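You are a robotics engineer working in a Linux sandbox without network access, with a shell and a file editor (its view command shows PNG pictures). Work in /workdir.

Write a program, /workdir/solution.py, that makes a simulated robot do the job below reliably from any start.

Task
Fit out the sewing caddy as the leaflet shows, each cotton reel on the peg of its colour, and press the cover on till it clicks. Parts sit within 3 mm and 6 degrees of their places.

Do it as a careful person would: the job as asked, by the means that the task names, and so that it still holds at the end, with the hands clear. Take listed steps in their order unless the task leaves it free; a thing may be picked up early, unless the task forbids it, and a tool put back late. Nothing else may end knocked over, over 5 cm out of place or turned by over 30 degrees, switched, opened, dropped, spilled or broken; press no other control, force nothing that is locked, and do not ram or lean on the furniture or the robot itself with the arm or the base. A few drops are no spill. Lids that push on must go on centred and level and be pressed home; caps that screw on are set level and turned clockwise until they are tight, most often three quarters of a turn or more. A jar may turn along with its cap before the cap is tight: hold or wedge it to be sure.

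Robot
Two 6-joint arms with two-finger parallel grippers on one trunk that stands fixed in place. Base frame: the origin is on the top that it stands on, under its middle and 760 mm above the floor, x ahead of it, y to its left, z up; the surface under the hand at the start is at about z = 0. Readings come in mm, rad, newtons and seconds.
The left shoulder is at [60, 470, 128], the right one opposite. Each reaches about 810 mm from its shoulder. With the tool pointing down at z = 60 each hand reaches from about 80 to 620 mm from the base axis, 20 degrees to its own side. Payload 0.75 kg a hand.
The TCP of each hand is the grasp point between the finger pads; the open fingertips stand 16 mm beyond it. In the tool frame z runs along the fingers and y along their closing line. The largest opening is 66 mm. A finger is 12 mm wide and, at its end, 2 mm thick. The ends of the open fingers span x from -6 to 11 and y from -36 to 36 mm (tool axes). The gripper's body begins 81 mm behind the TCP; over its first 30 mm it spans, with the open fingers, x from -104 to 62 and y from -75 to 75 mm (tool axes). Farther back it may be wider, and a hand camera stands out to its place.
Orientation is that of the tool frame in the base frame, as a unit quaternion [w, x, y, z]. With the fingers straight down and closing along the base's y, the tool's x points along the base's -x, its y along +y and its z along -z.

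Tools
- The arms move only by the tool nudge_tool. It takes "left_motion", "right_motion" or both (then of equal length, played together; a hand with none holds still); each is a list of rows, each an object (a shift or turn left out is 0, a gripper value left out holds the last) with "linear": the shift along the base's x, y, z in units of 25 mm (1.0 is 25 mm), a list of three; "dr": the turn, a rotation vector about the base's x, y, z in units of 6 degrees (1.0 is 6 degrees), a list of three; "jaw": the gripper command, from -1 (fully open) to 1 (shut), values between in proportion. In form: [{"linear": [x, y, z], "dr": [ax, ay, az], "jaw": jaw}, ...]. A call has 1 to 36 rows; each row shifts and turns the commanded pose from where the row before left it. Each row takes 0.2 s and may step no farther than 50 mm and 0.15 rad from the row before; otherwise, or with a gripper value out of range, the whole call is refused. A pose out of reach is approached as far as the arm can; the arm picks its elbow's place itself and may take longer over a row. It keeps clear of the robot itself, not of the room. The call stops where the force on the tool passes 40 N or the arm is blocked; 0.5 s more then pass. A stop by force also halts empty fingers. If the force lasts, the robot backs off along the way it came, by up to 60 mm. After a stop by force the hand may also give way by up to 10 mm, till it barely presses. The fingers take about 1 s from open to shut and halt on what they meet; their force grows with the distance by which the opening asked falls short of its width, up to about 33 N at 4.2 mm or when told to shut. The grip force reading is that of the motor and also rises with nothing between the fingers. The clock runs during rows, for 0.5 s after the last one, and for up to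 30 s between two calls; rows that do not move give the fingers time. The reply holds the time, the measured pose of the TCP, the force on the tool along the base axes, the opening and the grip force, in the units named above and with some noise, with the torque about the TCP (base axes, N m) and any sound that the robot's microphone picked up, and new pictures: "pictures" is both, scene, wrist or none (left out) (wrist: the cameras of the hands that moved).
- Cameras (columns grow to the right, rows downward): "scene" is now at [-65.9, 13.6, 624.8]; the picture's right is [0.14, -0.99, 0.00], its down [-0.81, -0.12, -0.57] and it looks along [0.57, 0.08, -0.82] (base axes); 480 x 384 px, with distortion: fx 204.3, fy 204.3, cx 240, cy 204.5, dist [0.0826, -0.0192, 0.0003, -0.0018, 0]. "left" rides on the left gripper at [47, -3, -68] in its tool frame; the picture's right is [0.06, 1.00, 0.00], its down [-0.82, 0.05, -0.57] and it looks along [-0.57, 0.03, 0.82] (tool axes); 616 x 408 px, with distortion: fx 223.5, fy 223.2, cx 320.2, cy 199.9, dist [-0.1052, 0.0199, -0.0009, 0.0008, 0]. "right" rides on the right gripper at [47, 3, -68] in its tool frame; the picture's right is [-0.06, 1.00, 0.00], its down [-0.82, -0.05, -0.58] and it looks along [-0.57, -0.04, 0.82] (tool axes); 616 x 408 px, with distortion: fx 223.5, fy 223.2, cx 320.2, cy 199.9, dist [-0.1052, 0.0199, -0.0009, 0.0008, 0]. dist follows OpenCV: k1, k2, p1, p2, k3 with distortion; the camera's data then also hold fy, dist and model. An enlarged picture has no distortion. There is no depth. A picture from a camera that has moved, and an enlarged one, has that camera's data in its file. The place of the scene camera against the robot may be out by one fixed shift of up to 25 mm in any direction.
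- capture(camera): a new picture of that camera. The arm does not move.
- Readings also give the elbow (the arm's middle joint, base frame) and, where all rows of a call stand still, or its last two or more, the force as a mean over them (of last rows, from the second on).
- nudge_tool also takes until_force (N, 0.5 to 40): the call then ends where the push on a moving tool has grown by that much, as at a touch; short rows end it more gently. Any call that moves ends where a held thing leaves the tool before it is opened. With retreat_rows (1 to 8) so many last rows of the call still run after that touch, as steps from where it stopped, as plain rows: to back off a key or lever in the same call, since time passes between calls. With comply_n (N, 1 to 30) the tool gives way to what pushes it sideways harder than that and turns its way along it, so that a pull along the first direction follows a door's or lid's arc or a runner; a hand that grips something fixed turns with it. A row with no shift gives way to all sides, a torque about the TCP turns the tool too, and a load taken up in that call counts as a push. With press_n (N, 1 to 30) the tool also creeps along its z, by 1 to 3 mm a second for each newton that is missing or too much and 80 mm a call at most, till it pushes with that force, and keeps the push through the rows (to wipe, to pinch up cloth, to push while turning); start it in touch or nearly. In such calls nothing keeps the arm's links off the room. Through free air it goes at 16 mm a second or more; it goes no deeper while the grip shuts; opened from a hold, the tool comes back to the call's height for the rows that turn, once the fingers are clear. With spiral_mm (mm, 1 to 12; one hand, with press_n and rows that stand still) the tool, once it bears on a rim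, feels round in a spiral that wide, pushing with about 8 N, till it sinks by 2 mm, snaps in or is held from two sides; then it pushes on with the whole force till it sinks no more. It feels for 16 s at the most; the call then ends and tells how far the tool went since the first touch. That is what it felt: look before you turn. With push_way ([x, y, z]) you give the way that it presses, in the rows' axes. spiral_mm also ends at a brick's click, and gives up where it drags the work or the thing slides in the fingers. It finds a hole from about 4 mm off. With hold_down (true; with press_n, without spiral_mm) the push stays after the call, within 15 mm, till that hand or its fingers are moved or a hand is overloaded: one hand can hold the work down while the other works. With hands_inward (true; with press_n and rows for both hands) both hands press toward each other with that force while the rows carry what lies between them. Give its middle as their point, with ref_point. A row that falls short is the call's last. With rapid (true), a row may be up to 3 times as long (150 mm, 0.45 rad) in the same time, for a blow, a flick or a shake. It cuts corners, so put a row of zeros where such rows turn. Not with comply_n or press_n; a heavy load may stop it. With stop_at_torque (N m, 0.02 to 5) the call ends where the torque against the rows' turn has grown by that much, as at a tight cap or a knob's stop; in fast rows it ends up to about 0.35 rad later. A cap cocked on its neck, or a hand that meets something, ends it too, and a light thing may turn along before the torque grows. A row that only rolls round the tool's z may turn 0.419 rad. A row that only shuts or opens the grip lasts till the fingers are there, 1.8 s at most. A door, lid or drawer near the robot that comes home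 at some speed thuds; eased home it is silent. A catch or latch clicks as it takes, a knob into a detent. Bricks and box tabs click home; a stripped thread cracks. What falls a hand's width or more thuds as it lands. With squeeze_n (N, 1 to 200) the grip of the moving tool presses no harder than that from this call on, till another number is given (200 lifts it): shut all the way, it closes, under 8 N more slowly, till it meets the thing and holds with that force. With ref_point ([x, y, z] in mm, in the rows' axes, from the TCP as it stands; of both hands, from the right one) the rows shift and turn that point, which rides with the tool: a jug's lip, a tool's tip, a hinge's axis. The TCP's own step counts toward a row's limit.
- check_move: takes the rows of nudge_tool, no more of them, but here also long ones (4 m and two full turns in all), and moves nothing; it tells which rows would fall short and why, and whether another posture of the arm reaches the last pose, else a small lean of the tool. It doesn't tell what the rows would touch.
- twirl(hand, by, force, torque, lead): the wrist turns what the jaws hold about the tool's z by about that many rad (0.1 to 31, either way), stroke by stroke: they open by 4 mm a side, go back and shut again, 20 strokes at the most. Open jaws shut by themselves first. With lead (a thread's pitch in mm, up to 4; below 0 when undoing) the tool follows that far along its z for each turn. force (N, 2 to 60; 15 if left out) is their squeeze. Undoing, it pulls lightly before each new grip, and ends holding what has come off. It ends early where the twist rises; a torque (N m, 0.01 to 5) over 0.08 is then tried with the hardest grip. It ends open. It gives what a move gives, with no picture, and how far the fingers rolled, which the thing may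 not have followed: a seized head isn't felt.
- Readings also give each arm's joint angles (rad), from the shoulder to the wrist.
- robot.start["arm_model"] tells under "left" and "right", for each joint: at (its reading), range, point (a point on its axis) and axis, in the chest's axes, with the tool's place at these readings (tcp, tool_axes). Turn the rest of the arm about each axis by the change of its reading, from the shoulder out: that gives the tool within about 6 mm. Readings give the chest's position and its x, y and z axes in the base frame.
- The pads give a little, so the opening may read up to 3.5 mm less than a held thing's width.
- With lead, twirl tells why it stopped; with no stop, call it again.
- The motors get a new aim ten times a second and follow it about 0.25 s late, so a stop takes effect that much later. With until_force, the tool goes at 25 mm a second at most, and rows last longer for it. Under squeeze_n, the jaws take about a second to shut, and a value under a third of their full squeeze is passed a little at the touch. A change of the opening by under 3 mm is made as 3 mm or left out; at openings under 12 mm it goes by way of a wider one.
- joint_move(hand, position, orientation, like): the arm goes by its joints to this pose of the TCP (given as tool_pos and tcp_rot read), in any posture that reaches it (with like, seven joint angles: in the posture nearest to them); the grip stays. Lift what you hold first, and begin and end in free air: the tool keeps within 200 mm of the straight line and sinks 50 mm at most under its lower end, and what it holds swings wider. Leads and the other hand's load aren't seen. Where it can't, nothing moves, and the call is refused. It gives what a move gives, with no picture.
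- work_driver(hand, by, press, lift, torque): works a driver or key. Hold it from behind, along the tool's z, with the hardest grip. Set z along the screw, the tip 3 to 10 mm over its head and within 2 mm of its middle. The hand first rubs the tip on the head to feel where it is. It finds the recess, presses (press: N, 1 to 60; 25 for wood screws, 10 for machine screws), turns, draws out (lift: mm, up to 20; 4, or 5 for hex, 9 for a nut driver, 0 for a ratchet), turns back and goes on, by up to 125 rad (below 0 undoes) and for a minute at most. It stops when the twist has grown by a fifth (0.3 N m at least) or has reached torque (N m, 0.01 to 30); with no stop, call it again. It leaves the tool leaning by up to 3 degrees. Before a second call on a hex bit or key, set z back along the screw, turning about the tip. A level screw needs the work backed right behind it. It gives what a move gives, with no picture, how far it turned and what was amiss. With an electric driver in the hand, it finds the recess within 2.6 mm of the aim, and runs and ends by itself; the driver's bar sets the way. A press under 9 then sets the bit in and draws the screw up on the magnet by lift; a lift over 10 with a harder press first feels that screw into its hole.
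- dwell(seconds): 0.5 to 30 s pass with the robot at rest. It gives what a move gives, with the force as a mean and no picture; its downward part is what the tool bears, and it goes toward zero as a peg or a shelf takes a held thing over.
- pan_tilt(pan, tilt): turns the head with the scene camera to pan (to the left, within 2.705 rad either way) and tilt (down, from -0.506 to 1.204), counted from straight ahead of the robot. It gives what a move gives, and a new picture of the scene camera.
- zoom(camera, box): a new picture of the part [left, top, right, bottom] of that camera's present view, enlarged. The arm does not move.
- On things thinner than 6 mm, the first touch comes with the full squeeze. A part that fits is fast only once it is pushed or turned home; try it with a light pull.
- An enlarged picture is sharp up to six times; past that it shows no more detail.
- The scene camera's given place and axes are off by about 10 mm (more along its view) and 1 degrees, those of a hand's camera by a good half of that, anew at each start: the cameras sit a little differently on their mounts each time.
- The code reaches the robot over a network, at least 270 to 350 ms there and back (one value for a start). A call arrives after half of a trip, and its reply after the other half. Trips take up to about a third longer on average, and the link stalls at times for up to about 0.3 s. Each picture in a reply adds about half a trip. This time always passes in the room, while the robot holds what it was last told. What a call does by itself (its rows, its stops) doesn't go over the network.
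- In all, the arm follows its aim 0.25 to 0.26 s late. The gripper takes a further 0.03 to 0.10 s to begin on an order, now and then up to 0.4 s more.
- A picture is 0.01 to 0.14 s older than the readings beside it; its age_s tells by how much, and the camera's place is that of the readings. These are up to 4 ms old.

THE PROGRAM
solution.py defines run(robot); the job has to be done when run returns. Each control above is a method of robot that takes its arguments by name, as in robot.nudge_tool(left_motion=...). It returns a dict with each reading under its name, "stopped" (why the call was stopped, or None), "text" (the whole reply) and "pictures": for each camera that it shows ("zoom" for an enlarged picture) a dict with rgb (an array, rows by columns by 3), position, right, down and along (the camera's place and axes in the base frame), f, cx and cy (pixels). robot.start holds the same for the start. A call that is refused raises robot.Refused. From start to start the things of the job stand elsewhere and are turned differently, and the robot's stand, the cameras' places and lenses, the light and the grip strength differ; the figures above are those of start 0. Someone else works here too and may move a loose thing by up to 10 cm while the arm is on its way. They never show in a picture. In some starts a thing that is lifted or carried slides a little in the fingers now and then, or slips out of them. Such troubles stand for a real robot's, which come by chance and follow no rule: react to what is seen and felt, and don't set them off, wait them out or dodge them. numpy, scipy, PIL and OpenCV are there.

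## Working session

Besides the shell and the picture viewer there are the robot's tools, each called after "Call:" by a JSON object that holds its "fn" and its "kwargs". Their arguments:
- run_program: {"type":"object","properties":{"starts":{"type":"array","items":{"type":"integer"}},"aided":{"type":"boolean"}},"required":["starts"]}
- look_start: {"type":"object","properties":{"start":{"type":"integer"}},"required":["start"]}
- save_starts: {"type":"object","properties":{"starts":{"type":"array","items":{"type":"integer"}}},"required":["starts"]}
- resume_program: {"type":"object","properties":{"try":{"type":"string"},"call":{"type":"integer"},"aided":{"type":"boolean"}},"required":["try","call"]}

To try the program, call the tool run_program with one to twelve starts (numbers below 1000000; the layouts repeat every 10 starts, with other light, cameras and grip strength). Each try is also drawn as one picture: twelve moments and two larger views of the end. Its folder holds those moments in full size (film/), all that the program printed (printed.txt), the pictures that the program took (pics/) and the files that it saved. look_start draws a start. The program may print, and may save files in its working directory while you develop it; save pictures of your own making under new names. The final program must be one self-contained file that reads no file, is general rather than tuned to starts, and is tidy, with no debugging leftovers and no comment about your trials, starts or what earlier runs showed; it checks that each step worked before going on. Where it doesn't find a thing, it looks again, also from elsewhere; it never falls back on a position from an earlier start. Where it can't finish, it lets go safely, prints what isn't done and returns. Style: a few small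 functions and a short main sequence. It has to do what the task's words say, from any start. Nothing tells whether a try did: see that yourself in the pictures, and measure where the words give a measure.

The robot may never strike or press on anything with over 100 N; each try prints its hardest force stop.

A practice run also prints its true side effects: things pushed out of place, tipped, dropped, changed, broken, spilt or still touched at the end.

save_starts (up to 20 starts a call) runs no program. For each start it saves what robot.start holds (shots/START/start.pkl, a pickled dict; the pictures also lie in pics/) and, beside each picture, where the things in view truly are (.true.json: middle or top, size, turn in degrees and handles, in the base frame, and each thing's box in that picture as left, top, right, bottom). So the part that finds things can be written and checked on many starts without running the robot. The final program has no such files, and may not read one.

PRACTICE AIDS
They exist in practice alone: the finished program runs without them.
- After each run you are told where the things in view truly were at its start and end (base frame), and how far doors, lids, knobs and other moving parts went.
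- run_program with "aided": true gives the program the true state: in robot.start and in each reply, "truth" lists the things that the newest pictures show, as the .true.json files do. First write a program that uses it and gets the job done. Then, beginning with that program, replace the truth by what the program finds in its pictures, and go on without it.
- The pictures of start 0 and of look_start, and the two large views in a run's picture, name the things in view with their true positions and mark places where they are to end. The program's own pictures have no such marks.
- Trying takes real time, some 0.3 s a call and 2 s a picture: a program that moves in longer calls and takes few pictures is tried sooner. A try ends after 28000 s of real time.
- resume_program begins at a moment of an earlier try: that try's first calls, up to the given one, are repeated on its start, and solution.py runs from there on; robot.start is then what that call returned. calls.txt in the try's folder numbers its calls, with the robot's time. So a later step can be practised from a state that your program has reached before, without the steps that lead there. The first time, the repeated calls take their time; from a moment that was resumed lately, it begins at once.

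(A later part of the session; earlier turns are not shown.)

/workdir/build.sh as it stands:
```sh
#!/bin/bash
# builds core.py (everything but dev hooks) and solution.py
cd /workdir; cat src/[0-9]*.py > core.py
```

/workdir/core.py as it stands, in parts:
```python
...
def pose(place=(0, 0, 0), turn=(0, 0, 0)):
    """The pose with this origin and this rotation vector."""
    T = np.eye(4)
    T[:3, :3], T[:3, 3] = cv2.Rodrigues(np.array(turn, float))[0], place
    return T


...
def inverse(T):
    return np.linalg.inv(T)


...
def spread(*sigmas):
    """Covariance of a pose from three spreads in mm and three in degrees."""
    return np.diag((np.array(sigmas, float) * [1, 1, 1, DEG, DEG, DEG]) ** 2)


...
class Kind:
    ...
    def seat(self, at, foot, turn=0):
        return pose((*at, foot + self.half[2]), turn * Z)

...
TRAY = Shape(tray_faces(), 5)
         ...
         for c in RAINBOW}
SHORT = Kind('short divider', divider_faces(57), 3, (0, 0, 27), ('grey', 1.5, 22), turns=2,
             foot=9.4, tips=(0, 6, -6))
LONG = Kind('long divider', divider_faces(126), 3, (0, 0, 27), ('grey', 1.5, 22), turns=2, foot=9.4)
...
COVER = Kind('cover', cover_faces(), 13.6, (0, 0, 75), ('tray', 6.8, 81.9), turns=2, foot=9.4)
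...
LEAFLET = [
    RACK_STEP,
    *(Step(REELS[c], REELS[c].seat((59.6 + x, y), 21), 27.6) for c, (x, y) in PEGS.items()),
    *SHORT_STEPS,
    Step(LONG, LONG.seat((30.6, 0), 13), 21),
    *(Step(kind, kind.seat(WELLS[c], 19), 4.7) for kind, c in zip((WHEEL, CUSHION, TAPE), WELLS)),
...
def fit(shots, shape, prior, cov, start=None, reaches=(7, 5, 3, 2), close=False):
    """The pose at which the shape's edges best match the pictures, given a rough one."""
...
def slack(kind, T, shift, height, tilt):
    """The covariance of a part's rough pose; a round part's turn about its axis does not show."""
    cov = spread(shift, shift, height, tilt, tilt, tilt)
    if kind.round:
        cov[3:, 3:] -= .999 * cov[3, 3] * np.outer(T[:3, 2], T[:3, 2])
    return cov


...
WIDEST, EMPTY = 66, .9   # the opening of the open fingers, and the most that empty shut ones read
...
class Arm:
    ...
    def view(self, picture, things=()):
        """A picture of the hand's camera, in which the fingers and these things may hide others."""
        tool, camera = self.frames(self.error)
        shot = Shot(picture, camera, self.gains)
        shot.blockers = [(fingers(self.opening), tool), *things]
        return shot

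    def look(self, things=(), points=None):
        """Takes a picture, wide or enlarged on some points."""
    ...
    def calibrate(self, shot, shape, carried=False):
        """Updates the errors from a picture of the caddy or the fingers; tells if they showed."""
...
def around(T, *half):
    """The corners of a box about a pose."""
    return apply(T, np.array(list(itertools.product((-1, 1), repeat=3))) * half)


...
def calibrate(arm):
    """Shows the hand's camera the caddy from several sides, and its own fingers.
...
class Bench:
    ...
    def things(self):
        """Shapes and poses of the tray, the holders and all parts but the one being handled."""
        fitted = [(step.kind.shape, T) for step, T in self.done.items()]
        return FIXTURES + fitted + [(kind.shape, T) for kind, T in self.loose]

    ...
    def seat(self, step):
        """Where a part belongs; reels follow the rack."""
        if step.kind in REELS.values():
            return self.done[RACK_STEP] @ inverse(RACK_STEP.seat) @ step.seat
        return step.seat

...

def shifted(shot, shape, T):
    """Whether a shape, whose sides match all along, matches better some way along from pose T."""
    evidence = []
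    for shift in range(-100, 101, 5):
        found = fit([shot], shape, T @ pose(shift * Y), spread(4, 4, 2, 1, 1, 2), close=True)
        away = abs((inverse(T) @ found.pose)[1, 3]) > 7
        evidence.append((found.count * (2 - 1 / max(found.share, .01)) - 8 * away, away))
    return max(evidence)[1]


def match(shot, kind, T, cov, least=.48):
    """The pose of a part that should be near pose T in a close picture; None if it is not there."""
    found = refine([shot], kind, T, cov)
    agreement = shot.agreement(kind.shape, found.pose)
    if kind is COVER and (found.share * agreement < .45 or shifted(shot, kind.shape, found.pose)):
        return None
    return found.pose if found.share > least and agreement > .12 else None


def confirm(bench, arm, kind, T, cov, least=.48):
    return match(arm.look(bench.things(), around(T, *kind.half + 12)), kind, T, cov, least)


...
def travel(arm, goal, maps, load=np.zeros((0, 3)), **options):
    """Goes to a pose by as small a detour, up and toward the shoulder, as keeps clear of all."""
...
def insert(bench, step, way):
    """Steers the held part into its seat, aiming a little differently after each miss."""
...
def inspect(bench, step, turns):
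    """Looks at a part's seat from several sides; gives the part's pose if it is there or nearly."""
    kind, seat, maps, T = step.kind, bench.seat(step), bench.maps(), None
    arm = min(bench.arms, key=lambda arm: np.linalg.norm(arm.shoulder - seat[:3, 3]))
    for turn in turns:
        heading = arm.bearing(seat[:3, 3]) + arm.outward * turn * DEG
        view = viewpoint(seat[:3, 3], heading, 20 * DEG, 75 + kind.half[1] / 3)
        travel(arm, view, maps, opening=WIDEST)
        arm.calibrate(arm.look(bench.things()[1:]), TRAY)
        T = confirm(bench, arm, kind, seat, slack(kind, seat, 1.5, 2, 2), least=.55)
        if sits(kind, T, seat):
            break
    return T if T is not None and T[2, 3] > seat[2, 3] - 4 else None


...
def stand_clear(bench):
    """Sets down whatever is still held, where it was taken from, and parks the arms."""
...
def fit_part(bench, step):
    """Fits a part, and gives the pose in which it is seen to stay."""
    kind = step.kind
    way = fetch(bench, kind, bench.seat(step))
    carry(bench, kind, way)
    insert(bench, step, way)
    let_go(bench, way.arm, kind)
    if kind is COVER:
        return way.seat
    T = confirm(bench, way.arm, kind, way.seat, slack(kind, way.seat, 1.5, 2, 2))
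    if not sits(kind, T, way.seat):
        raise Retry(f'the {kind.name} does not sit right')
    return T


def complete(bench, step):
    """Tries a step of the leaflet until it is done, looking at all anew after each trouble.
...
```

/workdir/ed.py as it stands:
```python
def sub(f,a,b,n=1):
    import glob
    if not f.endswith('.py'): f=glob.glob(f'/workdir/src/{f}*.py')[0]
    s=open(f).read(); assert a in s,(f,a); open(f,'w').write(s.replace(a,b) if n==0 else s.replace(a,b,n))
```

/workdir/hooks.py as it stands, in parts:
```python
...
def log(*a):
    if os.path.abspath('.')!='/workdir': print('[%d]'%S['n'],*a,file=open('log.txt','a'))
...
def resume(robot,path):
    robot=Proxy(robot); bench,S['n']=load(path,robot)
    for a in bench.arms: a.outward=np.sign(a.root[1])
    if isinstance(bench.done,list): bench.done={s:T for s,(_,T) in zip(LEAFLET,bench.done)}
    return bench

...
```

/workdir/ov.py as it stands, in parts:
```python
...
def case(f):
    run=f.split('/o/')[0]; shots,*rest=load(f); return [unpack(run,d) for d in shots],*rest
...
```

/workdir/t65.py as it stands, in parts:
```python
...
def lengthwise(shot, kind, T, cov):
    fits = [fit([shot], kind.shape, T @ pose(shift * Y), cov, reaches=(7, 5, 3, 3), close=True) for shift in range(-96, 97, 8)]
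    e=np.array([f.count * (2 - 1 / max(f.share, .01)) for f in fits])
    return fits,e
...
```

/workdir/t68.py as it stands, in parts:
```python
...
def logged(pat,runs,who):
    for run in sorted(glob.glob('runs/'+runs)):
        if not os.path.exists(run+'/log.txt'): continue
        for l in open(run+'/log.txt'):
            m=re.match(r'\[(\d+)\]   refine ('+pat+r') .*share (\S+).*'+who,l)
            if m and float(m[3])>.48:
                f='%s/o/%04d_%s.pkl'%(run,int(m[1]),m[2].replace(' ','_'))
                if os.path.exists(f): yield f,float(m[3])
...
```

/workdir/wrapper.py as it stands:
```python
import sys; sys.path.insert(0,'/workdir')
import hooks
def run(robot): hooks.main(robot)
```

```bash
cd /workdir; export OMP_NUM_THREADS=1 OPENBLAS_NUM_THREADS=1; cat > e.py <<'E'
from ed import sub
sub('60','''def shifted(shot, shape, T):
    """Whether a shape, whose sides match all along, matches better some way along from pose T."""
    evidence = []
    for shift in range(-100, 101, 5):
        found = fit([shot], shape, T @ pose(shift * Y), spread(4, 4, 2, 1, 1, 2), close=True)
        away = abs((inverse(T) @ found.pose)[1, 3]) > 7
        evidence.append((found.count * (2 - 1 / max(found.share, .01)) - 8 * away, away))
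    return max(evidence)[1]
''','''def lengthwise(shot, kind, T):
    """How far along from pose T a long part matches best; its sides alone match all along."""
    evidence = []
    for shift in range(-100, 101, 5):
        found = fit([shot], kind.shape, T @ pose(shift * Y), spread(4, 4, 2, 1, 1, 2), close=True)
        away = (inverse(T) @ found.pose)[1, 3]
        evidence.append((found.count * (2 - 1 / max(found.share, .01)) - 8 * (abs(away) > 7), away))
    return max(evidence)[1]
''')
sub('60','''    if kind is COVER and (found.share * agreement < .45 or shifted(shot, kind.shape, found.pose)):
        return None
''','''    if kind is COVER:
        if found.share * agreement < .45 or abs(lengthwise(shot, kind, found.pose)) > 7:
            return None
''')
sub('70','''        travel(arm, view, maps, opening=WIDEST)
        arm.calibrate(arm.look(bench.things()[1:]), TRAY)
        T = confirm(bench, arm, kind, seat, slack(kind, seat, 1.5, 2, 2), least=.55)
''','''        if not kind.round and abs(view[:3, 1] @ seat[:3, 1]) < .45:   # edge-on, it tells too little
            continue
        travel(arm, view, maps, opening=WIDEST)
        arm.calibrate(arm.look(bench.things()[1:]), TRAY)
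        shot = arm.look(bench.things(), around(seat, *kind.half + 12))
        guess = seat @ pose(lengthwise(shot, kind, seat) * Y) if kind is SHORT else seat
        T = match(shot, kind, guess, slack(kind, seat, 1.5, 2, 2), .6 if kind is LONG else .55)
''')
E
python e.py; ./build.sh; awk 'length>100' core.py
cat > t77.py <<'E'
from ov import *
import re
rng=np.random.default_rng(0)
def insp(run,name):
    for l in open(run+'/log.txt'):
        if name in l and 'confirm<inspect' in l: yield '%s/o/%04d_%s.pkl'%(run,int(re.match(r'\[(\d+)',l)[1]),name.replace(' ','_'))
bad=0;n=0
for run in sorted(glob.glob('runs/046*')+glob.glob('runs/045*')+glob.glob('runs/040*')+glob.glob('runs/037*')):
    for f in insp(run,'short divider'):
        shots,kind,T,cov,R=case(f); out=[]
        for d in (0,rng.uniform(-25,25)):
            P=T@pose(d*Y); G=P@pose(lengthwise(shots[0],kind,P)*Y)
            r=RAW['refine'](shots,kind,G,cov); e=(r.pose-R)[0,3]; out.append('%.0f:%.1f(%.2f)'%(d,e,r.share)); n+=1
            if abs(e)>1.2 or r.share<.62: print(f[5:28],out[-1],flush=True); bad+=1
print(n,bad)
E
time python t77.py
```

```text
040_start82/o/0353_shor 18:2.9(0.61)
046_start107/o/0357_sho 0:9.4(0.77)
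046_start107/o/0357_sho -14:9.4(0.77)
96 3
real	1m25.717s
user	1m22.006s
sys	0m0.912s
```

```bash
cd /workdir; cat > solution.py <<'E'
import sys; sys.path.insert(0,'/workdir')
import hooks, core
def run(robot):
    b=hooks.resume(robot,'/workdir/runs/045_start107/state_09_350.pkl')
    for k in (7,8,9,7,8): b.done[core.LEAFLET[k]]=core.complete(b,core.LEAFLET[k])
    s=core.LEAFLET[9]; b.done.pop(s)
    for t in (0,60,50,20):
        core.stand_clear(b); core.inspect(b,s,(t,))
    core.stand_clear(b)
E
```

```text
(no output)
```

Call:
{"fn": "resume_program", "kwargs": {"try": "045_start107", "call": 350}}

```text
start 107: the program ran to its end; ended at 897 s after 154 calls; force stops 0; side effects: none; picture: runs/047_start107/film.png
truly, at the start (base frame, mm): reel rack middle [458.0, 15.0, 35.0], turned -90.0 degrees; red cotton reel middle [442.0, 192.0, 29.0], turned -90.0 degrees; orange cotton reel middle [508.0, 174.0, 29.0], turned -41.0 degrees; yellow cotton reel middle [375.0, 192.0, 29.0], turned -90.0 degrees; green cotton reel middle [586.0, 302.0, 12.0], turned -90.0 degrees; blue cotton reel middle [406.0, 388.0, 20.0], turned 49.0 degrees; purple cotton reel middle [457.0, 273.0, 29.0], turned 123.0 degrees; long divider middle [510.0, 15.0, 27.0], turned -90.0 degrees; short divider middle [540.0, 90.0, 27.0], turned -90.0 degrees; short divider middle [540.0, -60.0, 27.0], turned -90.0 degrees; needle wheel middle [157.0, 183.0, 9.0], turned 3.0 degrees; tape measure middle [245.0, 192.0, 18.0], turned -90.0 degrees; pin cushion middle [375.0, 252.0, 25.0], turned -90.0 degrees; brass thimble middle [245.0, 252.0, 20.0], turned -90.0 degrees; white bobbin middle [231.0, 347.0, 11.0], turned 52.0 degrees; white bobbin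 middle [310.0, 252.0, 15.0], turned -90.0 degrees
truly, at the end (base frame, mm): reel rack middle [372.0, 16.0, 31.0], turned -91.0 degrees; red cotton reel middle [376.0, 115.0, 41.0], turned -136.0 degrees; orange cotton reel middle [375.0, 76.0, 41.0], turned -72.0 degrees; yellow cotton reel middle [376.0, 36.0, 41.0], turned -74.0 degrees; green cotton reel middle [375.0, -5.0, 41.0], turned 32.0 degrees; blue cotton reel middle [375.0, -44.0, 41.0], turned -11.0 degrees; purple cotton reel middle [375.0, -84.0, 41.0], turned 124.0 degrees; long divider middle [342.0, 16.0, 31.0], turned -90.0 degrees; short divider middle [282.0, -27.0, 31.0], turned 0.0 degrees; short divider middle [282.0, 58.0, 31.0], turned -180.0 degrees; needle wheel middle [157.0, 183.0, 9.0], turned 3.0 degrees; tape measure middle [245.0, 192.0, 18.0], turned -90.0 degrees; pin cushion middle [375.0, 252.0, 25.0], turned -90.0 degrees; brass thimble middle [245.0, 252.0, 20.0], turned -90.0 degrees; white bobbin middle [231.0, 347.0, 11.0], turned 52.0 degrees; white bobbin middle [310.0, 252.0, 15.0], turned -90.0 degrees
```

```bash
cd /workdir; cat runs/047_start107/log.txt | cut -c1-170 | head -80
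```

```text
[357]   refine short divider [-0.   0.5 -0.4 -0.3  0.1 -0.5] share 0.80 n 112 at [-20.8  43.   30.1] axis [0.1 0.3] agree 0.36 inspect<complete
[360]   refine short divider [-0.   0.2 -0.9 -0.1 -0.  -0.4] share 0.78 n 109 at [-20.4  42.7  29.6] axis [-0.   0.1] agree 0.35 inspect<complete
[391]   survey missing [] found [('cover', 69, -257, 50, 0), ('long divider', 199, 0, 27, 0), ('chalk pencil', 224, 215, 38, 0), ('tape measure', -66, 177, 16, 0), ('need
[391] == step 7 short divider t=639
[391]   plan l0.2 -0/10>-0/10 at [-20.4  42.7  29.6] tilt 0
[393]   refine short divider [-0.2  0.5  0.   0.   0.   0. ] share 0.95 n 75 at [-20.6  43.2  29.7] axis [-0.   0.1] agree 0.83 sight<approach
[394]   plan l-0.2 -0/10>-0/10 at [-20.6  43.2  29.7] tilt 0
[396]   refine short divider [ 0.  -0.1  0.2 -0.  -0.  -0. ] share 0.95 n 76 at [-20.5  43.1  29.9] axis [-0.1  0.1] agree 0.86 confirm<pick
[398]   settled in 1 [-0.  -0.8 -0.2] yaw -0.2 
[399]   grip 0.0 -> 2.1 F23 moved [ 0.1  0.1 -0. ]
[404]   refine short divider [-0.1 -0.1  0.2 -0.1 -0.   0. ] share 0.83 n 181 at [-29.9  43.4 101.6] axis [-0.1 -0.2] agree 0.83 in_hand<look_at_seat
[408]   refine short divider [-0.   0.   0.   0.   0.1 -0. ] share 0.85 n 181 at [-29.9  41.6  58.1] axis [0.1 0. ] agree 0.81 in_hand<look_at_seat
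[411]   settled in 3 [0.6 0.4 0.1] yaw 0.1 
[412]   entered [ 2.6  0.9 13.5] F [ 0.9 -2.4 -0.7]
[414]   lowered in 3 left -0.6
[417]   refine short divider [ 0.   0.  -0.1 -0.   0.1 -0.1] share 0.94 n 130 at [-30.   42.7  29.8] axis [-0.2  0.4] agree 0.65 in_hand<look_at_seat
[418]   grip 8.0 -> 8.0 F0 moved [-0.1 -1.2  0.1]
[420]   refine short divider [ 0.1  0.4 -0.7 -0.1  0.2  0.4] share 0.94 n 63 at [-29.9  42.9  29.8] axis [0.2 0.1] agree 0.82 confirm<fit_part
[427]   refine short divider [-0.  -0.   0.4  0.3 -0.4  0.3] share 0.78 n 105 at [-31.3 -42.5  30.9] axis [-0.4 -0.3] agree 0.64 inspect<complete
[427] == step 9 long divider t=727
[427]   plan l2.7 -90/30>-90/30 at [198.9  -0.   26.9] tilt 0
[430]   refine long divider [-1.3  2.   0.9  0.   0.6  0.3] share 0.66 n 69 at [197.6   2.   27.8] axis [ 0.4 -0. ] agree 1.00 sight<approach
[431]   plan l2.3 -90/30>-90/30 at [197.6   2.   27.8] tilt 0
[433]   refine long divider [ 0.7 -0.9 -0.7 -0.  -0.6 -0.2] share 0.66 n 111 at [198.3   1.1  27.1] axis [-0.2 -0. ] agree 1.00 confirm<pick
[435]   settled in 1 [ 0.3 -1.2  0.9] yaw -0.0 
[436]   grip 0.0 -> 2.1 F23 moved [ 0.2 -0.   0. ]
[441]   refine long divider [-0.2  0.9 -1.8 -0.6  0.2 -0.2] share 0.81 n 318 at [28.2  0.9 97.5] axis [0.2 0.4] agree 0.98 in_hand<look_at_seat
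[445]   refine long divider [ 0.1 -0.1 -0.   0.3 -0.   0.3] share 0.80 n 323 at [31.3  0.3 56.4] axis [-0.1 -0.2] agree 0.99 in_hand<look_at_seat
[448]   settled in 3 [ 0.5 -0.3  0.8] yaw 0.1 
[449]   entered [-0.8  0.5 14.5] F [ 3.7 -4.3  0.9]
[452]   lowered in 4 left -0.2
[455]   refine long divider [-0.1  0.3  0.2  0.4 -0.3  0.2] share 0.80 n 311 at [29.7  1.2 30.8] axis [-0.2 -0.2] agree 0.90 in_hand<look_at_seat
[456]   grip 8.0 -> 8.0 F0 moved [ 0.8  0.4 -0.2]
[458]   refine long divider [-0.4  0.7 -0.2 -0.3 -0.1  0.1] share 0.71 n 106 at [30.2  0.7 30.3] axis [-0.1  0.3] agree 0.94 confirm<fit_part
[465]   refine short divider [ 0.1 -0.1 -0.5 -0.4  0.2  0.1] share 0.76 n 104 at [-30.1  42.4  30. ] axis [0.2 0.4] agree 0.40 inspect<complete
[472]   refine short divider [-0.   0.   0.4  0.3 -0.2  0.4] share 0.79 n 106 at [-31.  -42.5  30.9] axis [-0.2 -0.3] agree 0.69 inspect<complete
[479]   refine long divider [ 0.3  0.1 -1.3 -0.  -0.1  0.1] share 0.74 n 151 at [30.9  0.1 29.2] axis [-0.1  0. ] agree 0.96 inspect<run
[486]   refine long divider [ 1.2  0.9 -2.2 -0.2  0.6 -0.2] share 0.80 n 198 at [31.8  0.9 28.3] axis [0.6 0.2] agree 0.92 inspect<run
[493]   refine long divider [ 1.3  0.4 -2.3 -0.5  0.5 -0.3] share 0.86 n 201 at [31.9  0.4 28.2] axis [0.5 0.5] agree 0.93 inspect<run
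[500]   refine long divider [-0.2  0.7 -0.3 -0.2 -0.2 -0. ] share 0.78 n 169 at [30.4  0.7 30.2] axis [-0.2  0.2] agree 0.91 inspect<run
```

```bash
cd /workdir; python - <<'E'
from ed import sub
sub('70','.6 if kind is LONG else .55)','.65 if kind is LONG else .55)')
E
./build.sh; awk 'length>100' core.py; cp core.py keep/core_048.py; cp wrapper.py solution.py
```

```text
(no output)
```

Call:
{"fn": "run_program", "kwargs": {"starts": [112,113,114,115,116,117,118,119,120,121,122,123]}}

```text
start 112: the program ran to its end; ended at 1109 s after 653 calls; force stops 0; side effects: none; picture: runs/048_start112/film.png
truly, at the start (base frame, mm): reel rack middle [408.0, 65.0, 35.0], turned -90.0 degrees; red cotton reel middle [392.0, 242.0, 29.0], turned -90.0 degrees; orange cotton reel middle [491.0, 266.0, 29.0], turned 14.0 degrees; yellow cotton reel middle [325.0, 242.0, 29.0], turned -90.0 degrees; green cotton reel middle [416.0, 419.0, 12.0], turned -176.0 degrees; blue cotton reel middle [348.0, 365.0, 29.0], turned 33.0 degrees; purple cotton reel middle [377.0, 319.0, 29.0], turned 66.0 degrees; long divider middle [460.0, 65.0, 27.0], turned -90.0 degrees; short divider middle [490.0, 140.0, 27.0], turned -90.0 degrees; short divider middle [490.0, -10.0, 27.0], turned -90.0 degrees; needle wheel middle [58.0, 222.0, 9.0], turned 55.0 degrees; tape measure middle [195.0, 242.0, 18.0], turned -90.0 degrees; pin cushion middle [325.0, 302.0, 25.0], turned -90.0 degrees; brass thimble middle [195.0, 302.0, 20.0], turned -90.0 degrees; white bobbin middle [206.0, 455.0, 6.0], turned -126.0 degrees; white bobbin middle [256.0, 293.0, 15.0], turned -80.0 degrees
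truly, at the end (base frame, mm): reel rack middle [321.0, 66.0, 31.0], turned -90.0 degrees; red cotton reel middle [326.0, 165.0, 41.0], turned -135.0 degrees; orange cotton reel middle [325.0, 126.0, 41.0], turned -15.0 degrees; yellow cotton reel middle [325.0, 85.0, 41.0], turned -74.0 degrees; green cotton reel middle [325.0, 45.0, 41.0], turned 45.0 degrees; blue cotton reel middle [325.0, 6.0, 41.0], turned -12.0 degrees; purple cotton reel middle [326.0, -35.0, 41.0], turned 51.0 degrees; long divider middle [292.0, 65.0, 31.0], turned -90.0 degrees; short divider middle [232.0, 107.0, 31.0], turned 0.0 degrees; short divider middle [232.0, 23.0, 31.0], turned -180.0 degrees; needle wheel middle [212.0, 149.0, 28.0], turned 84.0 degrees; tape measure middle [212.0, -21.0, 28.0], turned -90.0 degrees; pin cushion middle [212.0, 65.0, 35.0], turned 180.0 degrees; brass thimble middle [265.0, 149.0, 30.0], turned -100.0 degrees; white bobbin middle [263.0, -19.0, 25.0], turned 8.0 degrees; white bobbin middle [264.0, -20.0, 48.0], turned -109.0 degrees

start 113: the program ran to its end; ended at 1136 s after 666 calls; force stops 0; side effects: none; picture: runs/048_start113/film.png
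truly, at the start (base frame, mm): reel rack middle [408.0, 15.0, 35.0], turned -90.0 degrees; red cotton reel middle [392.0, 192.0, 29.0], turned -90.0 degrees; orange cotton reel middle [539.0, 234.0, 12.0], turned 97.0 degrees; yellow cotton reel middle [325.0, 192.0, 29.0], turned -90.0 degrees; green cotton reel middle [421.0, 318.0, 29.0], turned 86.0 degrees; blue cotton reel middle [193.0, 421.0, 20.0], turned 156.0 degrees; purple cotton reel middle [392.0, 252.0, 29.0], turned -90.0 degrees; long divider middle [460.0, 15.0, 27.0], turned -90.0 degrees; short divider middle [490.0, 90.0, 27.0], turned -90.0 degrees; short divider middle [490.0, -60.0, 27.0], turned -90.0 degrees; needle wheel middle [77.0, 181.0, 9.0], turned -176.0 degrees; tape measure middle [195.0, 192.0, 18.0], turned -90.0 degrees; pin cushion middle [325.0, 252.0, 25.0], turned -90.0 degrees; brass thimble middle [226.0, 241.0, 20.0], turned 109.0 degrees; white bobbin middle [333.0, 428.0, 6.0], turned 124.0 degrees; white bobbin middle [151.0, 249.0, 10.0], turned 84.0 degrees
truly, at the end (base frame, mm): reel rack middle [321.0, 16.0, 31.0], turned -90.0 degrees; red cotton reel middle [324.0, 116.0, 41.0], turned -150.0 degrees; orange cotton reel middle [324.0, 76.0, 41.0], turned -11.0 degrees; yellow cotton reel middle [324.0, 35.0, 41.0], turned -105.0 degrees; green cotton reel middle [324.0, -4.0, 41.0], turned 70.0 degrees; blue cotton reel middle [325.0, -45.0, 41.0], turned -130.0 degrees; purple cotton reel middle [324.0, -84.0, 41.0], turned -90.0 degrees; long divider middle [291.0, 16.0, 31.0], turned -90.0 degrees; short divider middle [231.0, -27.0, 31.0], turned 0.0 degrees; short divider middle [231.0, 57.0, 31.0], turned -180.0 degrees; needle wheel middle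 [211.0, 100.0, 28.0], turned 123.0 degrees; tape measure middle [211.0, -71.0, 28.0], turned -90.0 degrees; pin cushion middle [212.0, 14.0, 35.0], turned 179.0 degrees; brass thimble middle [262.0, 100.0, 30.0], turned 112.0 degrees; white bobbin middle [263.0, -70.0, 37.0], turned 79.0 degrees; white bobbin middle [263.0, -70.0, 25.0], turned -137.0 degrees

start 114: the program ran to its end; ended at 1117 s after 664 calls; force stops 0; side effects: none; picture: runs/048_start114/film.png
truly, at the start (base frame, mm): reel rack middle [458.0, 15.0, 35.0], turned -90.0 degrees; red cotton reel middle [442.0, 192.0, 29.0], turned -90.0 degrees; orange cotton reel middle [540.0, 187.0, 29.0], turned 139.0 degrees; yellow cotton reel middle [375.0, 192.0, 29.0], turned -90.0 degrees; green cotton reel middle [482.0, 369.0, 12.0], turned 4.0 degrees; blue cotton reel middle [119.0, 167.0, 20.0], turned -22.0 degrees; purple cotton reel middle [442.0, 252.0, 29.0], turned -90.0 degrees; long divider middle [510.0, 15.0, 27.0], turned -90.0 degrees; short divider middle [540.0, 90.0, 27.0], turned -90.0 degrees; short divider middle [540.0, -60.0, 27.0], turned -90.0 degrees; needle wheel middle [219.0, 442.0, 9.0], turned -12.0 degrees; tape measure middle [217.0, 201.0, 18.0], turned -175.0 degrees; pin cushion middle [375.0, 252.0, 25.0], turned -90.0 degrees; brass thimble middle [310.0, 229.0, 20.0], turned 70.0 degrees; white bobbin middle [245.0, 356.0, 6.0], turned 141.0 degrees; white bobbin middle [304.0, 263.0, 15.0], turned 1.0 degrees
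truly, at the end (base frame, mm): reel rack middle [371.0, 16.0, 31.0], turned -90.0 degrees; red cotton reel middle [374.0, 116.0, 41.0], turned -135.0 degrees; orange cotton reel middle [375.0, 76.0, 41.0], turned 108.0 degrees; yellow cotton reel middle [375.0, 35.0, 41.0], turned -73.0 degrees; green cotton reel middle [375.0, -4.0, 41.0], turned -112.0 degrees; blue cotton reel middle [375.0, -44.0, 41.0], turned -43.0 degrees; purple cotton reel middle [374.0, -84.0, 41.0], turned -90.0 degrees; long divider middle [341.0, 17.0, 31.0], turned -90.0 degrees; short divider middle [282.0, 58.0, 31.0], turned 0.0 degrees; short divider middle [281.0, -27.0, 31.0], turned -180.0 degrees; needle wheel middle [262.0, 99.0, 28.0], turned -87.0 degrees; tape measure middle [261.0, -70.0, 28.0], turned -100.0 degrees; pin cushion middle [261.0, 14.0, 35.0], turned -180.0 degrees; brass thimble middle [314.0, 100.0, 30.0], turned 46.0 degrees; white bobbin middle [314.0, -70.0, 25.0], turned -158.0 degrees; white bobbin middle [314.0, -70.0, 48.0], turned 2.0 degrees

start 115: the program ran to its end; ended at 1107 s after 645 calls; force stops 0; side effects: none; picture: runs/048_start115/film.png
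truly, at the start (base frame, mm): reel rack middle [458.0, 15.0, 35.0], turned -90.0 degrees; red cotton reel middle [442.0, 192.0, 29.0], turned -90.0 degrees; orange cotton reel middle [529.0, 211.0, 29.0], turned 4.0 degrees; yellow cotton reel middle [576.0, 211.0, 20.0], turned 91.0 degrees; green cotton reel middle [415.0, 295.0, 29.0], turned -76.0 degrees; blue cotton reel middle [286.0, 390.0, 20.0], turned -55.0 degrees; purple cotton reel middle [442.0, 252.0, 29.0], turned -90.0 degrees; long divider middle [510.0, 15.0, 27.0], turned -90.0 degrees; short divider middle [540.0, 90.0, 27.0], turned -90.0 degrees; short divider middle [540.0, -60.0, 27.0], turned -90.0 degrees; needle wheel middle [386.0, 396.0, 9.0], turned -160.0 degrees; tape measure middle [245.0, 192.0, 18.0], turned -90.0 degrees; pin cushion middle [332.0, 250.0, 25.0], turned -126.0 degrees; brass thimble middle [226.0, 268.0, 20.0], turned -90.0 degrees; white bobbin middle [211.0, 423.0, 6.0], turned -105.0 degrees; white bobbin middle [196.0, 199.0, 6.0], turned 124.0 degrees
truly, at the end (base frame, mm): reel rack middle [371.0, 17.0, 31.0], turned -90.0 degrees; red cotton reel middle [375.0, 116.0, 41.0], turned -135.0 degrees; orange cotton reel middle [375.0, 77.0, 41.0], turned -27.0 degrees; yellow cotton reel middle [375.0, 36.0, 41.0], turned 15.0 degrees; green cotton reel middle [375.0, -4.0, 41.0], turned -76.0 degrees; blue cotton reel middle [374.0, -43.0, 41.0], turned -55.0 degrees; purple cotton reel middle [374.0, -83.0, 41.0], turned -90.0 degrees; long divider middle [341.0, 17.0, 31.0], turned -90.0 degrees; short divider middle [281.0, 58.0, 31.0], turned 0.0 degrees; short divider middle [281.0, -27.0, 31.0], turned -180.0 degrees; needle wheel middle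 [261.0, 100.0, 28.0], turned 140.0 degrees; tape measure middle [262.0, -70.0, 28.0], turned -16.0 degrees; pin cushion middle [262.0, 15.0, 35.0], turned 145.0 degrees; brass thimble middle [314.0, 100.0, 30.0], turned -104.0 degrees; white bobbin middle [314.0, -69.0, 37.0], turned 88.0 degrees; white bobbin middle [314.0, -69.0, 25.0], turned 94.0 degrees

start 116: the program ran to its end; ended at 1154 s after 693 calls; force stops 0; side effects: none; picture: runs/048_start116/film.png
truly, at the start (base frame, mm): reel rack middle [458.0, 15.0, 35.0], turned -90.0 degrees; red cotton reel middle [442.0, 192.0, 29.0], turned -90.0 degrees; orange cotton reel middle [510.0, 192.0, 29.0], turned -90.0 degrees; yellow cotton reel middle [375.0, 192.0, 29.0], turned -90.0 degrees; green cotton reel middle [473.0, 361.0, 12.0], turned 0.0 degrees; blue cotton reel middle [237.0, 426.0, 20.0], turned 80.0 degrees; purple cotton reel middle [476.0, 263.0, 29.0], turned 82.0 degrees; long divider middle [510.0, 15.0, 27.0], turned -90.0 degrees; short divider middle [540.0, 90.0, 27.0], turned -90.0 degrees; short divider middle [540.0, -60.0, 27.0], turned -90.0 degrees; needle wheel middle [400.0, 420.0, 9.0], turned -55.0 degrees; tape measure middle [245.0, 192.0, 18.0], turned -90.0 degrees; pin cushion middle [375.0, 252.0, 25.0], turned -90.0 degrees; brass thimble middle [245.0, 252.0, 20.0], turned -90.0 degrees; white bobbin middle [81.0, 207.0, 6.0], turned 64.0 degrees; white bobbin middle [304.0, 239.0, 15.0], turned 119.0 degrees
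truly, at the end (base frame, mm): reel rack middle [372.0, 16.0, 31.0], turned -90.0 degrees; red cotton reel middle [377.0, 115.0, 41.0], turned -136.0 degrees; orange cotton reel middle [376.0, 75.0, 41.0], turned -105.0 degrees; yellow cotton reel middle [376.0, 36.0, 41.0], turned -91.0 degrees; green cotton reel middle [375.0, -4.0, 41.0], turned -146.0 degrees; blue cotton reel middle [375.0, -44.0, 41.0], turned 125.0 degrees; purple cotton reel middle [376.0, -84.0, 41.0], turned 81.0 degrees; long divider middle [342.0, 16.0, 31.0], turned -90.0 degrees; short divider middle [282.0, -28.0, 31.0], turned 0.0 degrees; short divider middle [282.0, 58.0, 31.0], turned -180.0 degrees; needle wheel middle [263.0, 100.0, 28.0], turned -115.0 degrees; tape measure middle [262.0, -70.0, 28.0], turned -14.0 degrees; pin cushion middle [263.0, 15.0, 35.0], turned 179.0 degrees; brass thimble middle [315.0, 100.0, 30.0], turned -103.0 degrees; white bobbin middle [314.0, -70.0, 25.0], turned 115.0 degrees; white bobbin middle [314.0, -69.0, 37.0], turned 87.0 degrees

start 117: the program ran to its end; ended at 1125 s after 683 calls; force stops 0; side effects: none; picture: runs/048_start117/film.png
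truly, at the start (base frame, mm): reel rack middle [458.0, 15.0, 35.0], turned -90.0 degrees; red cotton reel middle [442.0, 192.0, 29.0], turned -90.0 degrees; orange cotton reel middle [508.0, 174.0, 29.0], turned -41.0 degrees; yellow cotton reel middle [375.0, 192.0, 29.0], turned -90.0 degrees; green cotton reel middle [586.0, 302.0, 12.0], turned -90.0 degrees; blue cotton reel middle [406.0, 388.0, 20.0], turned 49.0 degrees; purple cotton reel middle [457.0, 273.0, 29.0], turned 123.0 degrees; long divider middle [510.0, 15.0, 27.0], turned -90.0 degrees; short divider middle [540.0, 90.0, 27.0], turned -90.0 degrees; short divider middle [540.0, -60.0, 27.0], turned -90.0 degrees; needle wheel middle [158.0, 182.0, 9.0], turned 3.0 degrees; tape measure middle [245.0, 192.0, 18.0], turned -90.0 degrees; pin cushion middle [375.0, 252.0, 25.0], turned -90.0 degrees; brass thimble middle [245.0, 252.0, 20.0], turned -90.0 degrees; white bobbin middle [231.0, 347.0, 11.0], turned 51.0 degrees; white bobbin middle [310.0, 252.0, 15.0], turned -90.0 degrees
truly, at the end (base frame, mm): reel rack middle [371.0, 15.0, 31.0], turned -91.0 degrees; red cotton reel middle [376.0, 115.0, 41.0], turned -137.0 degrees; orange cotton reel middle [375.0, 74.0, 41.0], turned -71.0 degrees; yellow cotton reel middle [375.0, 34.0, 41.0], turned -75.0 degrees; green cotton reel middle [374.0, -6.0, 41.0], turned 32.0 degrees; blue cotton reel middle [374.0, -45.0, 41.0], turned -12.0 degrees; purple cotton reel middle [374.0, -86.0, 41.0], turned 121.0 degrees; long divider middle [342.0, 16.0, 31.0], turned -90.0 degrees; short divider middle [281.0, 58.0, 31.0], turned 0.0 degrees; short divider middle [281.0, -26.0, 31.0], turned 180.0 degrees; needle wheel middle [262.0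, 100.0, 28.0], turned -58.0 degrees; tape measure middle [261.0, -70.0, 28.0], turned -15.0 degrees; pin cushion middle [261.0, 15.0, 35.0], turned 180.0 degrees; brass thimble middle [314.0, 100.0, 30.0], turned -103.0 degrees; white bobbin middle [313.0, -70.0, 48.0], turned -104.0 degrees; white bobbin middle [313.0, -70.0, 37.0], turned -120.0 degrees

start 118: the program ran to its end; ended at 1040 s after 637 calls; force stops 0; side effects: none; picture: runs/048_start118/film.png
truly, at the start (base frame, mm): reel rack middle [458.0, 15.0, 35.0], turned -90.0 degrees; red cotton reel middle [442.0, 192.0, 29.0], turned -90.0 degrees; orange cotton reel middle [574.0, 199.0, 20.0], turned 134.0 degrees; yellow cotton reel middle [375.0, 192.0, 29.0], turned -90.0 degrees; green cotton reel middle [460.0, 300.0, 29.0], turned -17.0 degrees; blue cotton reel middle [69.0, 219.0, 20.0], turned 10.0 degrees; purple cotton reel middle [458.0, 241.0, 29.0], turned -38.0 degrees; long divider middle [510.0, 15.0, 27.0], turned -90.0 degrees; short divider middle [540.0, 90.0, 27.0], turned -90.0 degrees; short divider middle [540.0, -60.0, 27.0], turned -90.0 degrees; needle wheel middle [265.0, 328.0, 18.0], turned 3.0 degrees; tape measure middle [245.0, 192.0, 18.0], turned -90.0 degrees; pin cushion middle [380.0, 268.0, 25.0], turned -58.0 degrees; brass thimble middle [195.0, 186.0, 11.0], turned 154.0 degrees; white bobbin middle [408.0, 386.0, 6.0], turned -168.0 degrees; white bobbin middle [260.0, 240.0, 15.0], turned -79.0 degrees
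truly, at the end (base frame, mm): reel rack middle [372.0, 15.0, 31.0], turned -89.0 degrees; red cotton reel middle [374.0, 115.0, 41.0], turned -136.0 degrees; orange cotton reel middle [375.0, 74.0, 41.0], turned 106.0 degrees; yellow cotton reel middle [376.0, 35.0, 41.0], turned -75.0 degrees; green cotton reel middle [376.0, -6.0, 41.0], turned -48.0 degrees; blue cotton reel middle [376.0, -46.0, 41.0], turned 11.0 degrees; purple cotton reel middle [377.0, -86.0, 41.0], turned -53.0 degrees; long divider middle [342.0, 15.0, 31.0], turned -90.0 degrees; short divider middle [281.0, 58.0, 31.0], turned 0.0 degrees; short divider middle [281.0, -27.0, 31.0], turned 180.0 degrees; needle wheel middle [262.0, 99.0, 28.0], turned -57.0 degrees; tape measure middle [262.0, -71.0, 28.0], turned -15.0 degrees; pin cushion middle [261.0, 14.0, 35.0], turned -147.0 degrees; brass thimble middle [314.0, 100.0, 30.0], turned 86.0 degrees; white bobbin middle [314.0, -70.0, 25.0], turned 132.0 degrees; white bobbin middle [314.0, -70.0, 48.0], turned -77.0 degrees

start 119: the program ran to its end; ended at 1032 s after 643 calls; force stops 0; side effects: none; picture: runs/048_start119/film.png
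truly, at the start (base frame, mm): reel rack middle [458.0, 15.0, 35.0], turned -90.0 degrees; red cotton reel middle [442.0, 192.0, 29.0], turned -90.0 degrees; orange cotton reel middle [510.0, 192.0, 29.0], turned -90.0 degrees; yellow cotton reel middle [375.0, 192.0, 29.0], turned -90.0 degrees; green cotton reel middle [487.0, 325.0, 29.0], turned 169.0 degrees; blue cotton reel middle [347.0, 413.0, 20.0], turned -15.0 degrees; purple cotton reel middle [430.0, 239.0, 29.0], turned -174.0 degrees; long divider middle [510.0, 15.0, 27.0], turned -90.0 degrees; short divider middle [540.0, 90.0, 27.0], turned -90.0 degrees; short divider middle [540.0, -60.0, 27.0], turned -90.0 degrees; needle wheel middle [244.0, 345.0, 16.0], turned 32.0 degrees; tape measure middle [194.0, 196.0, 14.0], turned -170.0 degrees; pin cushion middle [375.0, 252.0, 25.0], turned -90.0 degrees; brass thimble middle [245.0, 252.0, 20.0], turned -90.0 degrees; white bobbin middle [311.0, 349.0, 10.0], turned 84.0 degrees; white bobbin middle [296.0, 227.0, 15.0], turned -168.0 degrees
truly, at the end (base frame, mm): reel rack middle [371.0, 15.0, 31.0], turned -90.0 degrees; red cotton reel middle [376.0, 115.0, 41.0], turned -105.0 degrees; orange cotton reel middle [376.0, 75.0, 41.0], turned -106.0 degrees; yellow cotton reel middle [376.0, 35.0, 41.0], turned -91.0 degrees; green cotton reel middle [376.0, -5.0, 41.0], turned 170.0 degrees; blue cotton reel middle [376.0, -45.0, 41.0], turned -29.0 degrees; purple cotton reel middle [375.0, -85.0, 41.0], turned -158.0 degrees; long divider middle [342.0, 15.0, 31.0], turned -90.0 degrees; short divider middle [282.0, 57.0, 31.0], turned 0.0 degrees; short divider middle [282.0, -28.0, 31.0], turned -180.0 degrees; needle wheel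 middle [263.0, 99.0, 28.0], turned -102.0 degrees; tape measure middle [262.0, -71.0, 28.0], turned -66.0 degrees; pin cushion middle [262.0, 14.0, 35.0], turned -180.0 degrees; brass thimble middle [314.0, 99.0, 30.0], turned -94.0 degrees; white bobbin middle [314.0, -71.0, 48.0], turned -33.0 degrees; white bobbin middle [314.0, -71.0, 37.0], turned 161.0 degrees

start 120: the program ran to its end; ended at 1068 s after 631 calls; force stops 0; side effects: none; picture: runs/048_start120/film.png
truly, at the start (base frame, mm): reel rack middle [458.0, 15.0, 35.0], turned -90.0 degrees; red cotton reel middle [442.0, 192.0, 29.0], turned -90.0 degrees; orange cotton reel middle [507.0, 223.0, 29.0], turned 43.0 degrees; yellow cotton reel middle [375.0, 192.0, 29.0], turned -90.0 degrees; green cotton reel middle [481.0, 375.0, 12.0], turned -177.0 degrees; blue cotton reel middle [103.0, 253.0, 20.0], turned 7.0 degrees; purple cotton reel middle [442.0, 252.0, 29.0], turned -90.0 degrees; long divider middle [510.0, 15.0, 27.0], turned -90.0 degrees; short divider middle [540.0, 90.0, 27.0], turned -90.0 degrees; short divider middle [540.0, -60.0, 27.0], turned -90.0 degrees; needle wheel middle [391.0, 382.0, 9.0], turned -170.0 degrees; tape measure middle [245.0, 192.0, 18.0], turned -90.0 degrees; pin cushion middle [366.0, 247.0, 25.0], turned 162.0 degrees; brass thimble middle [245.0, 252.0, 20.0], turned -90.0 degrees; white bobbin middle [235.0, 412.0, 6.0], turned -21.0 degrees; white bobbin middle [306.0, 228.0, 15.0], turned 15.0 degrees
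truly, at the end (base frame, mm): reel rack middle [371.0, 17.0, 31.0], turned -90.0 degrees; red cotton reel middle [376.0, 116.0, 41.0], turned -137.0 degrees; orange cotton reel middle [376.0, 77.0, 41.0], turned 26.0 degrees; yellow cotton reel middle [376.0, 36.0, 41.0], turned -105.0 degrees; green cotton reel middle [375.0, -3.0, 41.0], turned 155.0 degrees; blue cotton reel middle [375.0, -44.0, 41.0], turned 4.0 degrees; purple cotton reel middle [375.0, -84.0, 41.0], turned -151.0 degrees; long divider middle [341.0, 17.0, 31.0], turned -90.0 degrees; short divider middle [281.0, 59.0, 31.0], turned 0.0 degrees; short divider middle [281.0, -26.0, 31.0], turned -180.0 degrees; needle wheel middle [262.0, 100.0, 28.0], turned 128.0 degrees; tape measure middle [262.0, -70.0, 28.0], turned -15.0 degrees; pin cushion middle [261.0, 15.0, 35.0], turned 73.0 degrees; brass thimble middle [314.0, 100.0, 30.0], turned -98.0 degrees; white bobbin middle [314.0, -69.0, 25.0], turned -135.0 degrees; white bobbin middle [313.0, -68.0, 48.0], turned 13.0 degrees

start 121: the program ran to its end; ended at 1097 s after 641 calls; force stops 0; side effects: none; picture: runs/048_start121/film.png
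truly, at the start (base frame, mm): reel rack middle [408.0, 15.0, 35.0], turned -90.0 degrees; red cotton reel middle [392.0, 192.0, 29.0], turned -90.0 degrees; orange cotton reel middle [482.0, 212.0, 29.0], turned 153.0 degrees; yellow cotton reel middle [325.0, 192.0, 29.0], turned -90.0 degrees; green cotton reel middle [401.0, 330.0, 29.0], turned -116.0 degrees; blue cotton reel middle [325.0, 410.0, 20.0], turned 87.0 degrees; purple cotton reel middle [388.0, 267.0, 29.0], turned 32.0 degrees; long divider middle [460.0, 15.0, 27.0], turned -90.0 degrees; short divider middle [490.0, 90.0, 27.0], turned -90.0 degrees; short divider middle [490.0, -60.0, 27.0], turned -90.0 degrees; needle wheel middle [216.0, 337.0, 18.0], turned -78.0 degrees; tape measure middle [195.0, 192.0, 18.0], turned -90.0 degrees; pin cushion middle [325.0, 252.0, 25.0], turned -90.0 degrees; brass thimble middle [197.0, 266.0, 20.0], turned 128.0 degrees; white bobbin middle [110.0, 221.0, 6.0], turned -19.0 degrees; white bobbin middle [238.0, 242.0, 15.0], turned 40.0 degrees
truly, at the end (base frame, mm): reel rack middle [322.0, 14.0, 31.0], turned -90.0 degrees; red cotton reel middle [326.0, 114.0, 41.0], turned -149.0 degrees; orange cotton reel middle [326.0, 74.0, 41.0], turned 124.0 degrees; yellow cotton reel middle [326.0, 35.0, 41.0], turned -75.0 degrees; green cotton reel middle [327.0, -6.0, 41.0], turned -115.0 degrees; blue cotton reel middle [327.0, -46.0, 41.0], turned 72.0 degrees; purple cotton reel middle [327.0, -86.0, 41.0], turned 32.0 degrees; long divider middle [292.0, 15.0, 31.0], turned -90.0 degrees; short divider middle [232.0, 57.0, 31.0], turned 0.0 degrees; short divider middle [232.0, -27.0, 31.0], turned -180.0 degrees; needle wheel middle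 [212.0, 99.0, 28.0], turned -141.0 degrees; tape measure middle [212.0, -71.0, 28.0], turned -90.0 degrees; pin cushion middle [212.0, 14.0, 35.0], turned 180.0 degrees; brass thimble middle [264.0, 100.0, 30.0], turned 126.0 degrees; white bobbin middle [264.0, -71.0, 37.0], turned -64.0 degrees; white bobbin middle [264.0, -71.0, 48.0], turned 38.0 degrees

start 122: the program ran to its end; ended at 1090 s after 677 calls; force stops 0; side effects: none; picture: runs/048_start122/film.png
truly, at the start (base frame, mm): reel rack middle [408.0, 65.0, 35.0], turned -90.0 degrees; red cotton reel middle [392.0, 242.0, 29.0], turned -90.0 degrees; orange cotton reel middle [491.0, 266.0, 29.0], turned 14.0 degrees; yellow cotton reel middle [325.0, 242.0, 29.0], turned -90.0 degrees; green cotton reel middle [416.0, 419.0, 12.0], turned -176.0 degrees; blue cotton reel middle [348.0, 365.0, 29.0], turned 33.0 degrees; purple cotton reel middle [377.0, 319.0, 29.0], turned 66.0 degrees; long divider middle [460.0, 65.0, 27.0], turned -90.0 degrees; short divider middle [490.0, 140.0, 27.0], turned -90.0 degrees; short divider middle [490.0, -10.0, 27.0], turned -90.0 degrees; needle wheel middle [58.0, 222.0, 9.0], turned 55.0 degrees; tape measure middle [195.0, 242.0, 18.0], turned -90.0 degrees; pin cushion middle [325.0, 302.0, 25.0], turned -90.0 degrees; brass thimble middle [195.0, 302.0, 20.0], turned -90.0 degrees; white bobbin middle [206.0, 455.0, 6.0], turned -126.0 degrees; white bobbin middle [256.0, 293.0, 15.0], turned -80.0 degrees
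truly, at the end (base frame, mm): reel rack middle [322.0, 65.0, 31.0], turned -89.0 degrees; red cotton reel middle [325.0, 165.0, 41.0], turned -162.0 degrees; orange cotton reel middle [325.0, 125.0, 41.0], turned 0.0 degrees; yellow cotton reel middle [326.0, 85.0, 41.0], turned -107.0 degrees; green cotton reel middle [326.0, 45.0, 41.0], turned 47.0 degrees; blue cotton reel middle [327.0, 5.0, 41.0], turned -12.0 degrees; purple cotton reel middle [327.0, -35.0, 41.0], turned 52.0 degrees; long divider middle [292.0, 65.0, 31.0], turned -90.0 degrees; short divider middle [231.0, 108.0, 31.0], turned 0.0 degrees; short divider middle [231.0, 22.0, 31.0], turned -180.0 degrees; needle wheel middle [212.0, 150.0, 28.0], turned 84.0 degrees; tape measure middle [211.0, -21.0, 28.0], turned -90.0 degrees; pin cushion middle [212.0, 64.0, 35.0], turned -180.0 degrees; brass thimble middle [264.0, 149.0, 30.0], turned -99.0 degrees; white bobbin middle [264.0, -20.0, 25.0], turned 58.0 degrees; white bobbin middle [264.0, -20.0, 48.0], turned -112.0 degrees

start 123: the program ran to its end; ended at 1122 s after 663 calls; force stops 0; side effects: none; picture: runs/048_start123/film.png
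truly, at the start (base frame, mm): reel rack middle [408.0, 15.0, 35.0], turned -90.0 degrees; red cotton reel middle [392.0, 192.0, 29.0], turned -90.0 degrees; orange cotton reel middle [539.0, 234.0, 12.0], turned 97.0 degrees; yellow cotton reel middle [325.0, 192.0, 29.0], turned -90.0 degrees; green cotton reel middle [421.0, 318.0, 29.0], turned 86.0 degrees; blue cotton reel middle [193.0, 421.0, 20.0], turned 156.0 degrees; purple cotton reel middle [392.0, 252.0, 29.0], turned -90.0 degrees; long divider middle [460.0, 15.0, 27.0], turned -90.0 degrees; short divider middle [490.0, 90.0, 27.0], turned -90.0 degrees; short divider middle [490.0, -60.0, 27.0], turned -90.0 degrees; needle wheel middle [77.0, 181.0, 9.0], turned -176.0 degrees; tape measure middle [195.0, 192.0, 18.0], turned -90.0 degrees; pin cushion middle [325.0, 252.0, 25.0], turned -90.0 degrees; brass thimble middle [226.0, 241.0, 20.0], turned 109.0 degrees; white bobbin middle [333.0, 428.0, 6.0], turned 124.0 degrees; white bobbin middle [151.0, 249.0, 10.0], turned 84.0 degrees
truly, at the end (base frame, mm): reel rack middle [321.0, 14.0, 31.0], turned -91.0 degrees; red cotton reel middle [326.0, 114.0, 41.0], turned -136.0 degrees; orange cotton reel middle [326.0, 74.0, 41.0], turned -9.0 degrees; yellow cotton reel middle [325.0, 34.0, 41.0], turned -119.0 degrees; green cotton reel middle [325.0, -6.0, 41.0], turned 85.0 degrees; blue cotton reel middle [326.0, -46.0, 41.0], turned -160.0 degrees; purple cotton reel middle [325.0, -86.0, 41.0], turned -135.0 degrees; long divider middle [292.0, 14.0, 31.0], turned -90.0 degrees; short divider middle [231.0, -28.0, 31.0], turned 0.0 degrees; short divider middle [231.0, 58.0, 31.0], turned 180.0 degrees; needle wheel middle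 [212.0, 99.0, 28.0], turned 123.0 degrees; tape measure middle [211.0, -71.0, 28.0], turned -90.0 degrees; pin cushion middle [211.0, 14.0, 35.0], turned -179.0 degrees; brass thimble middle [264.0, 99.0, 30.0], turned 111.0 degrees; white bobbin middle [264.0, -71.0, 48.0], turned 123.0 degrees; white bobbin middle [264.0, -71.0, 37.0], turned 177.0 degrees
```

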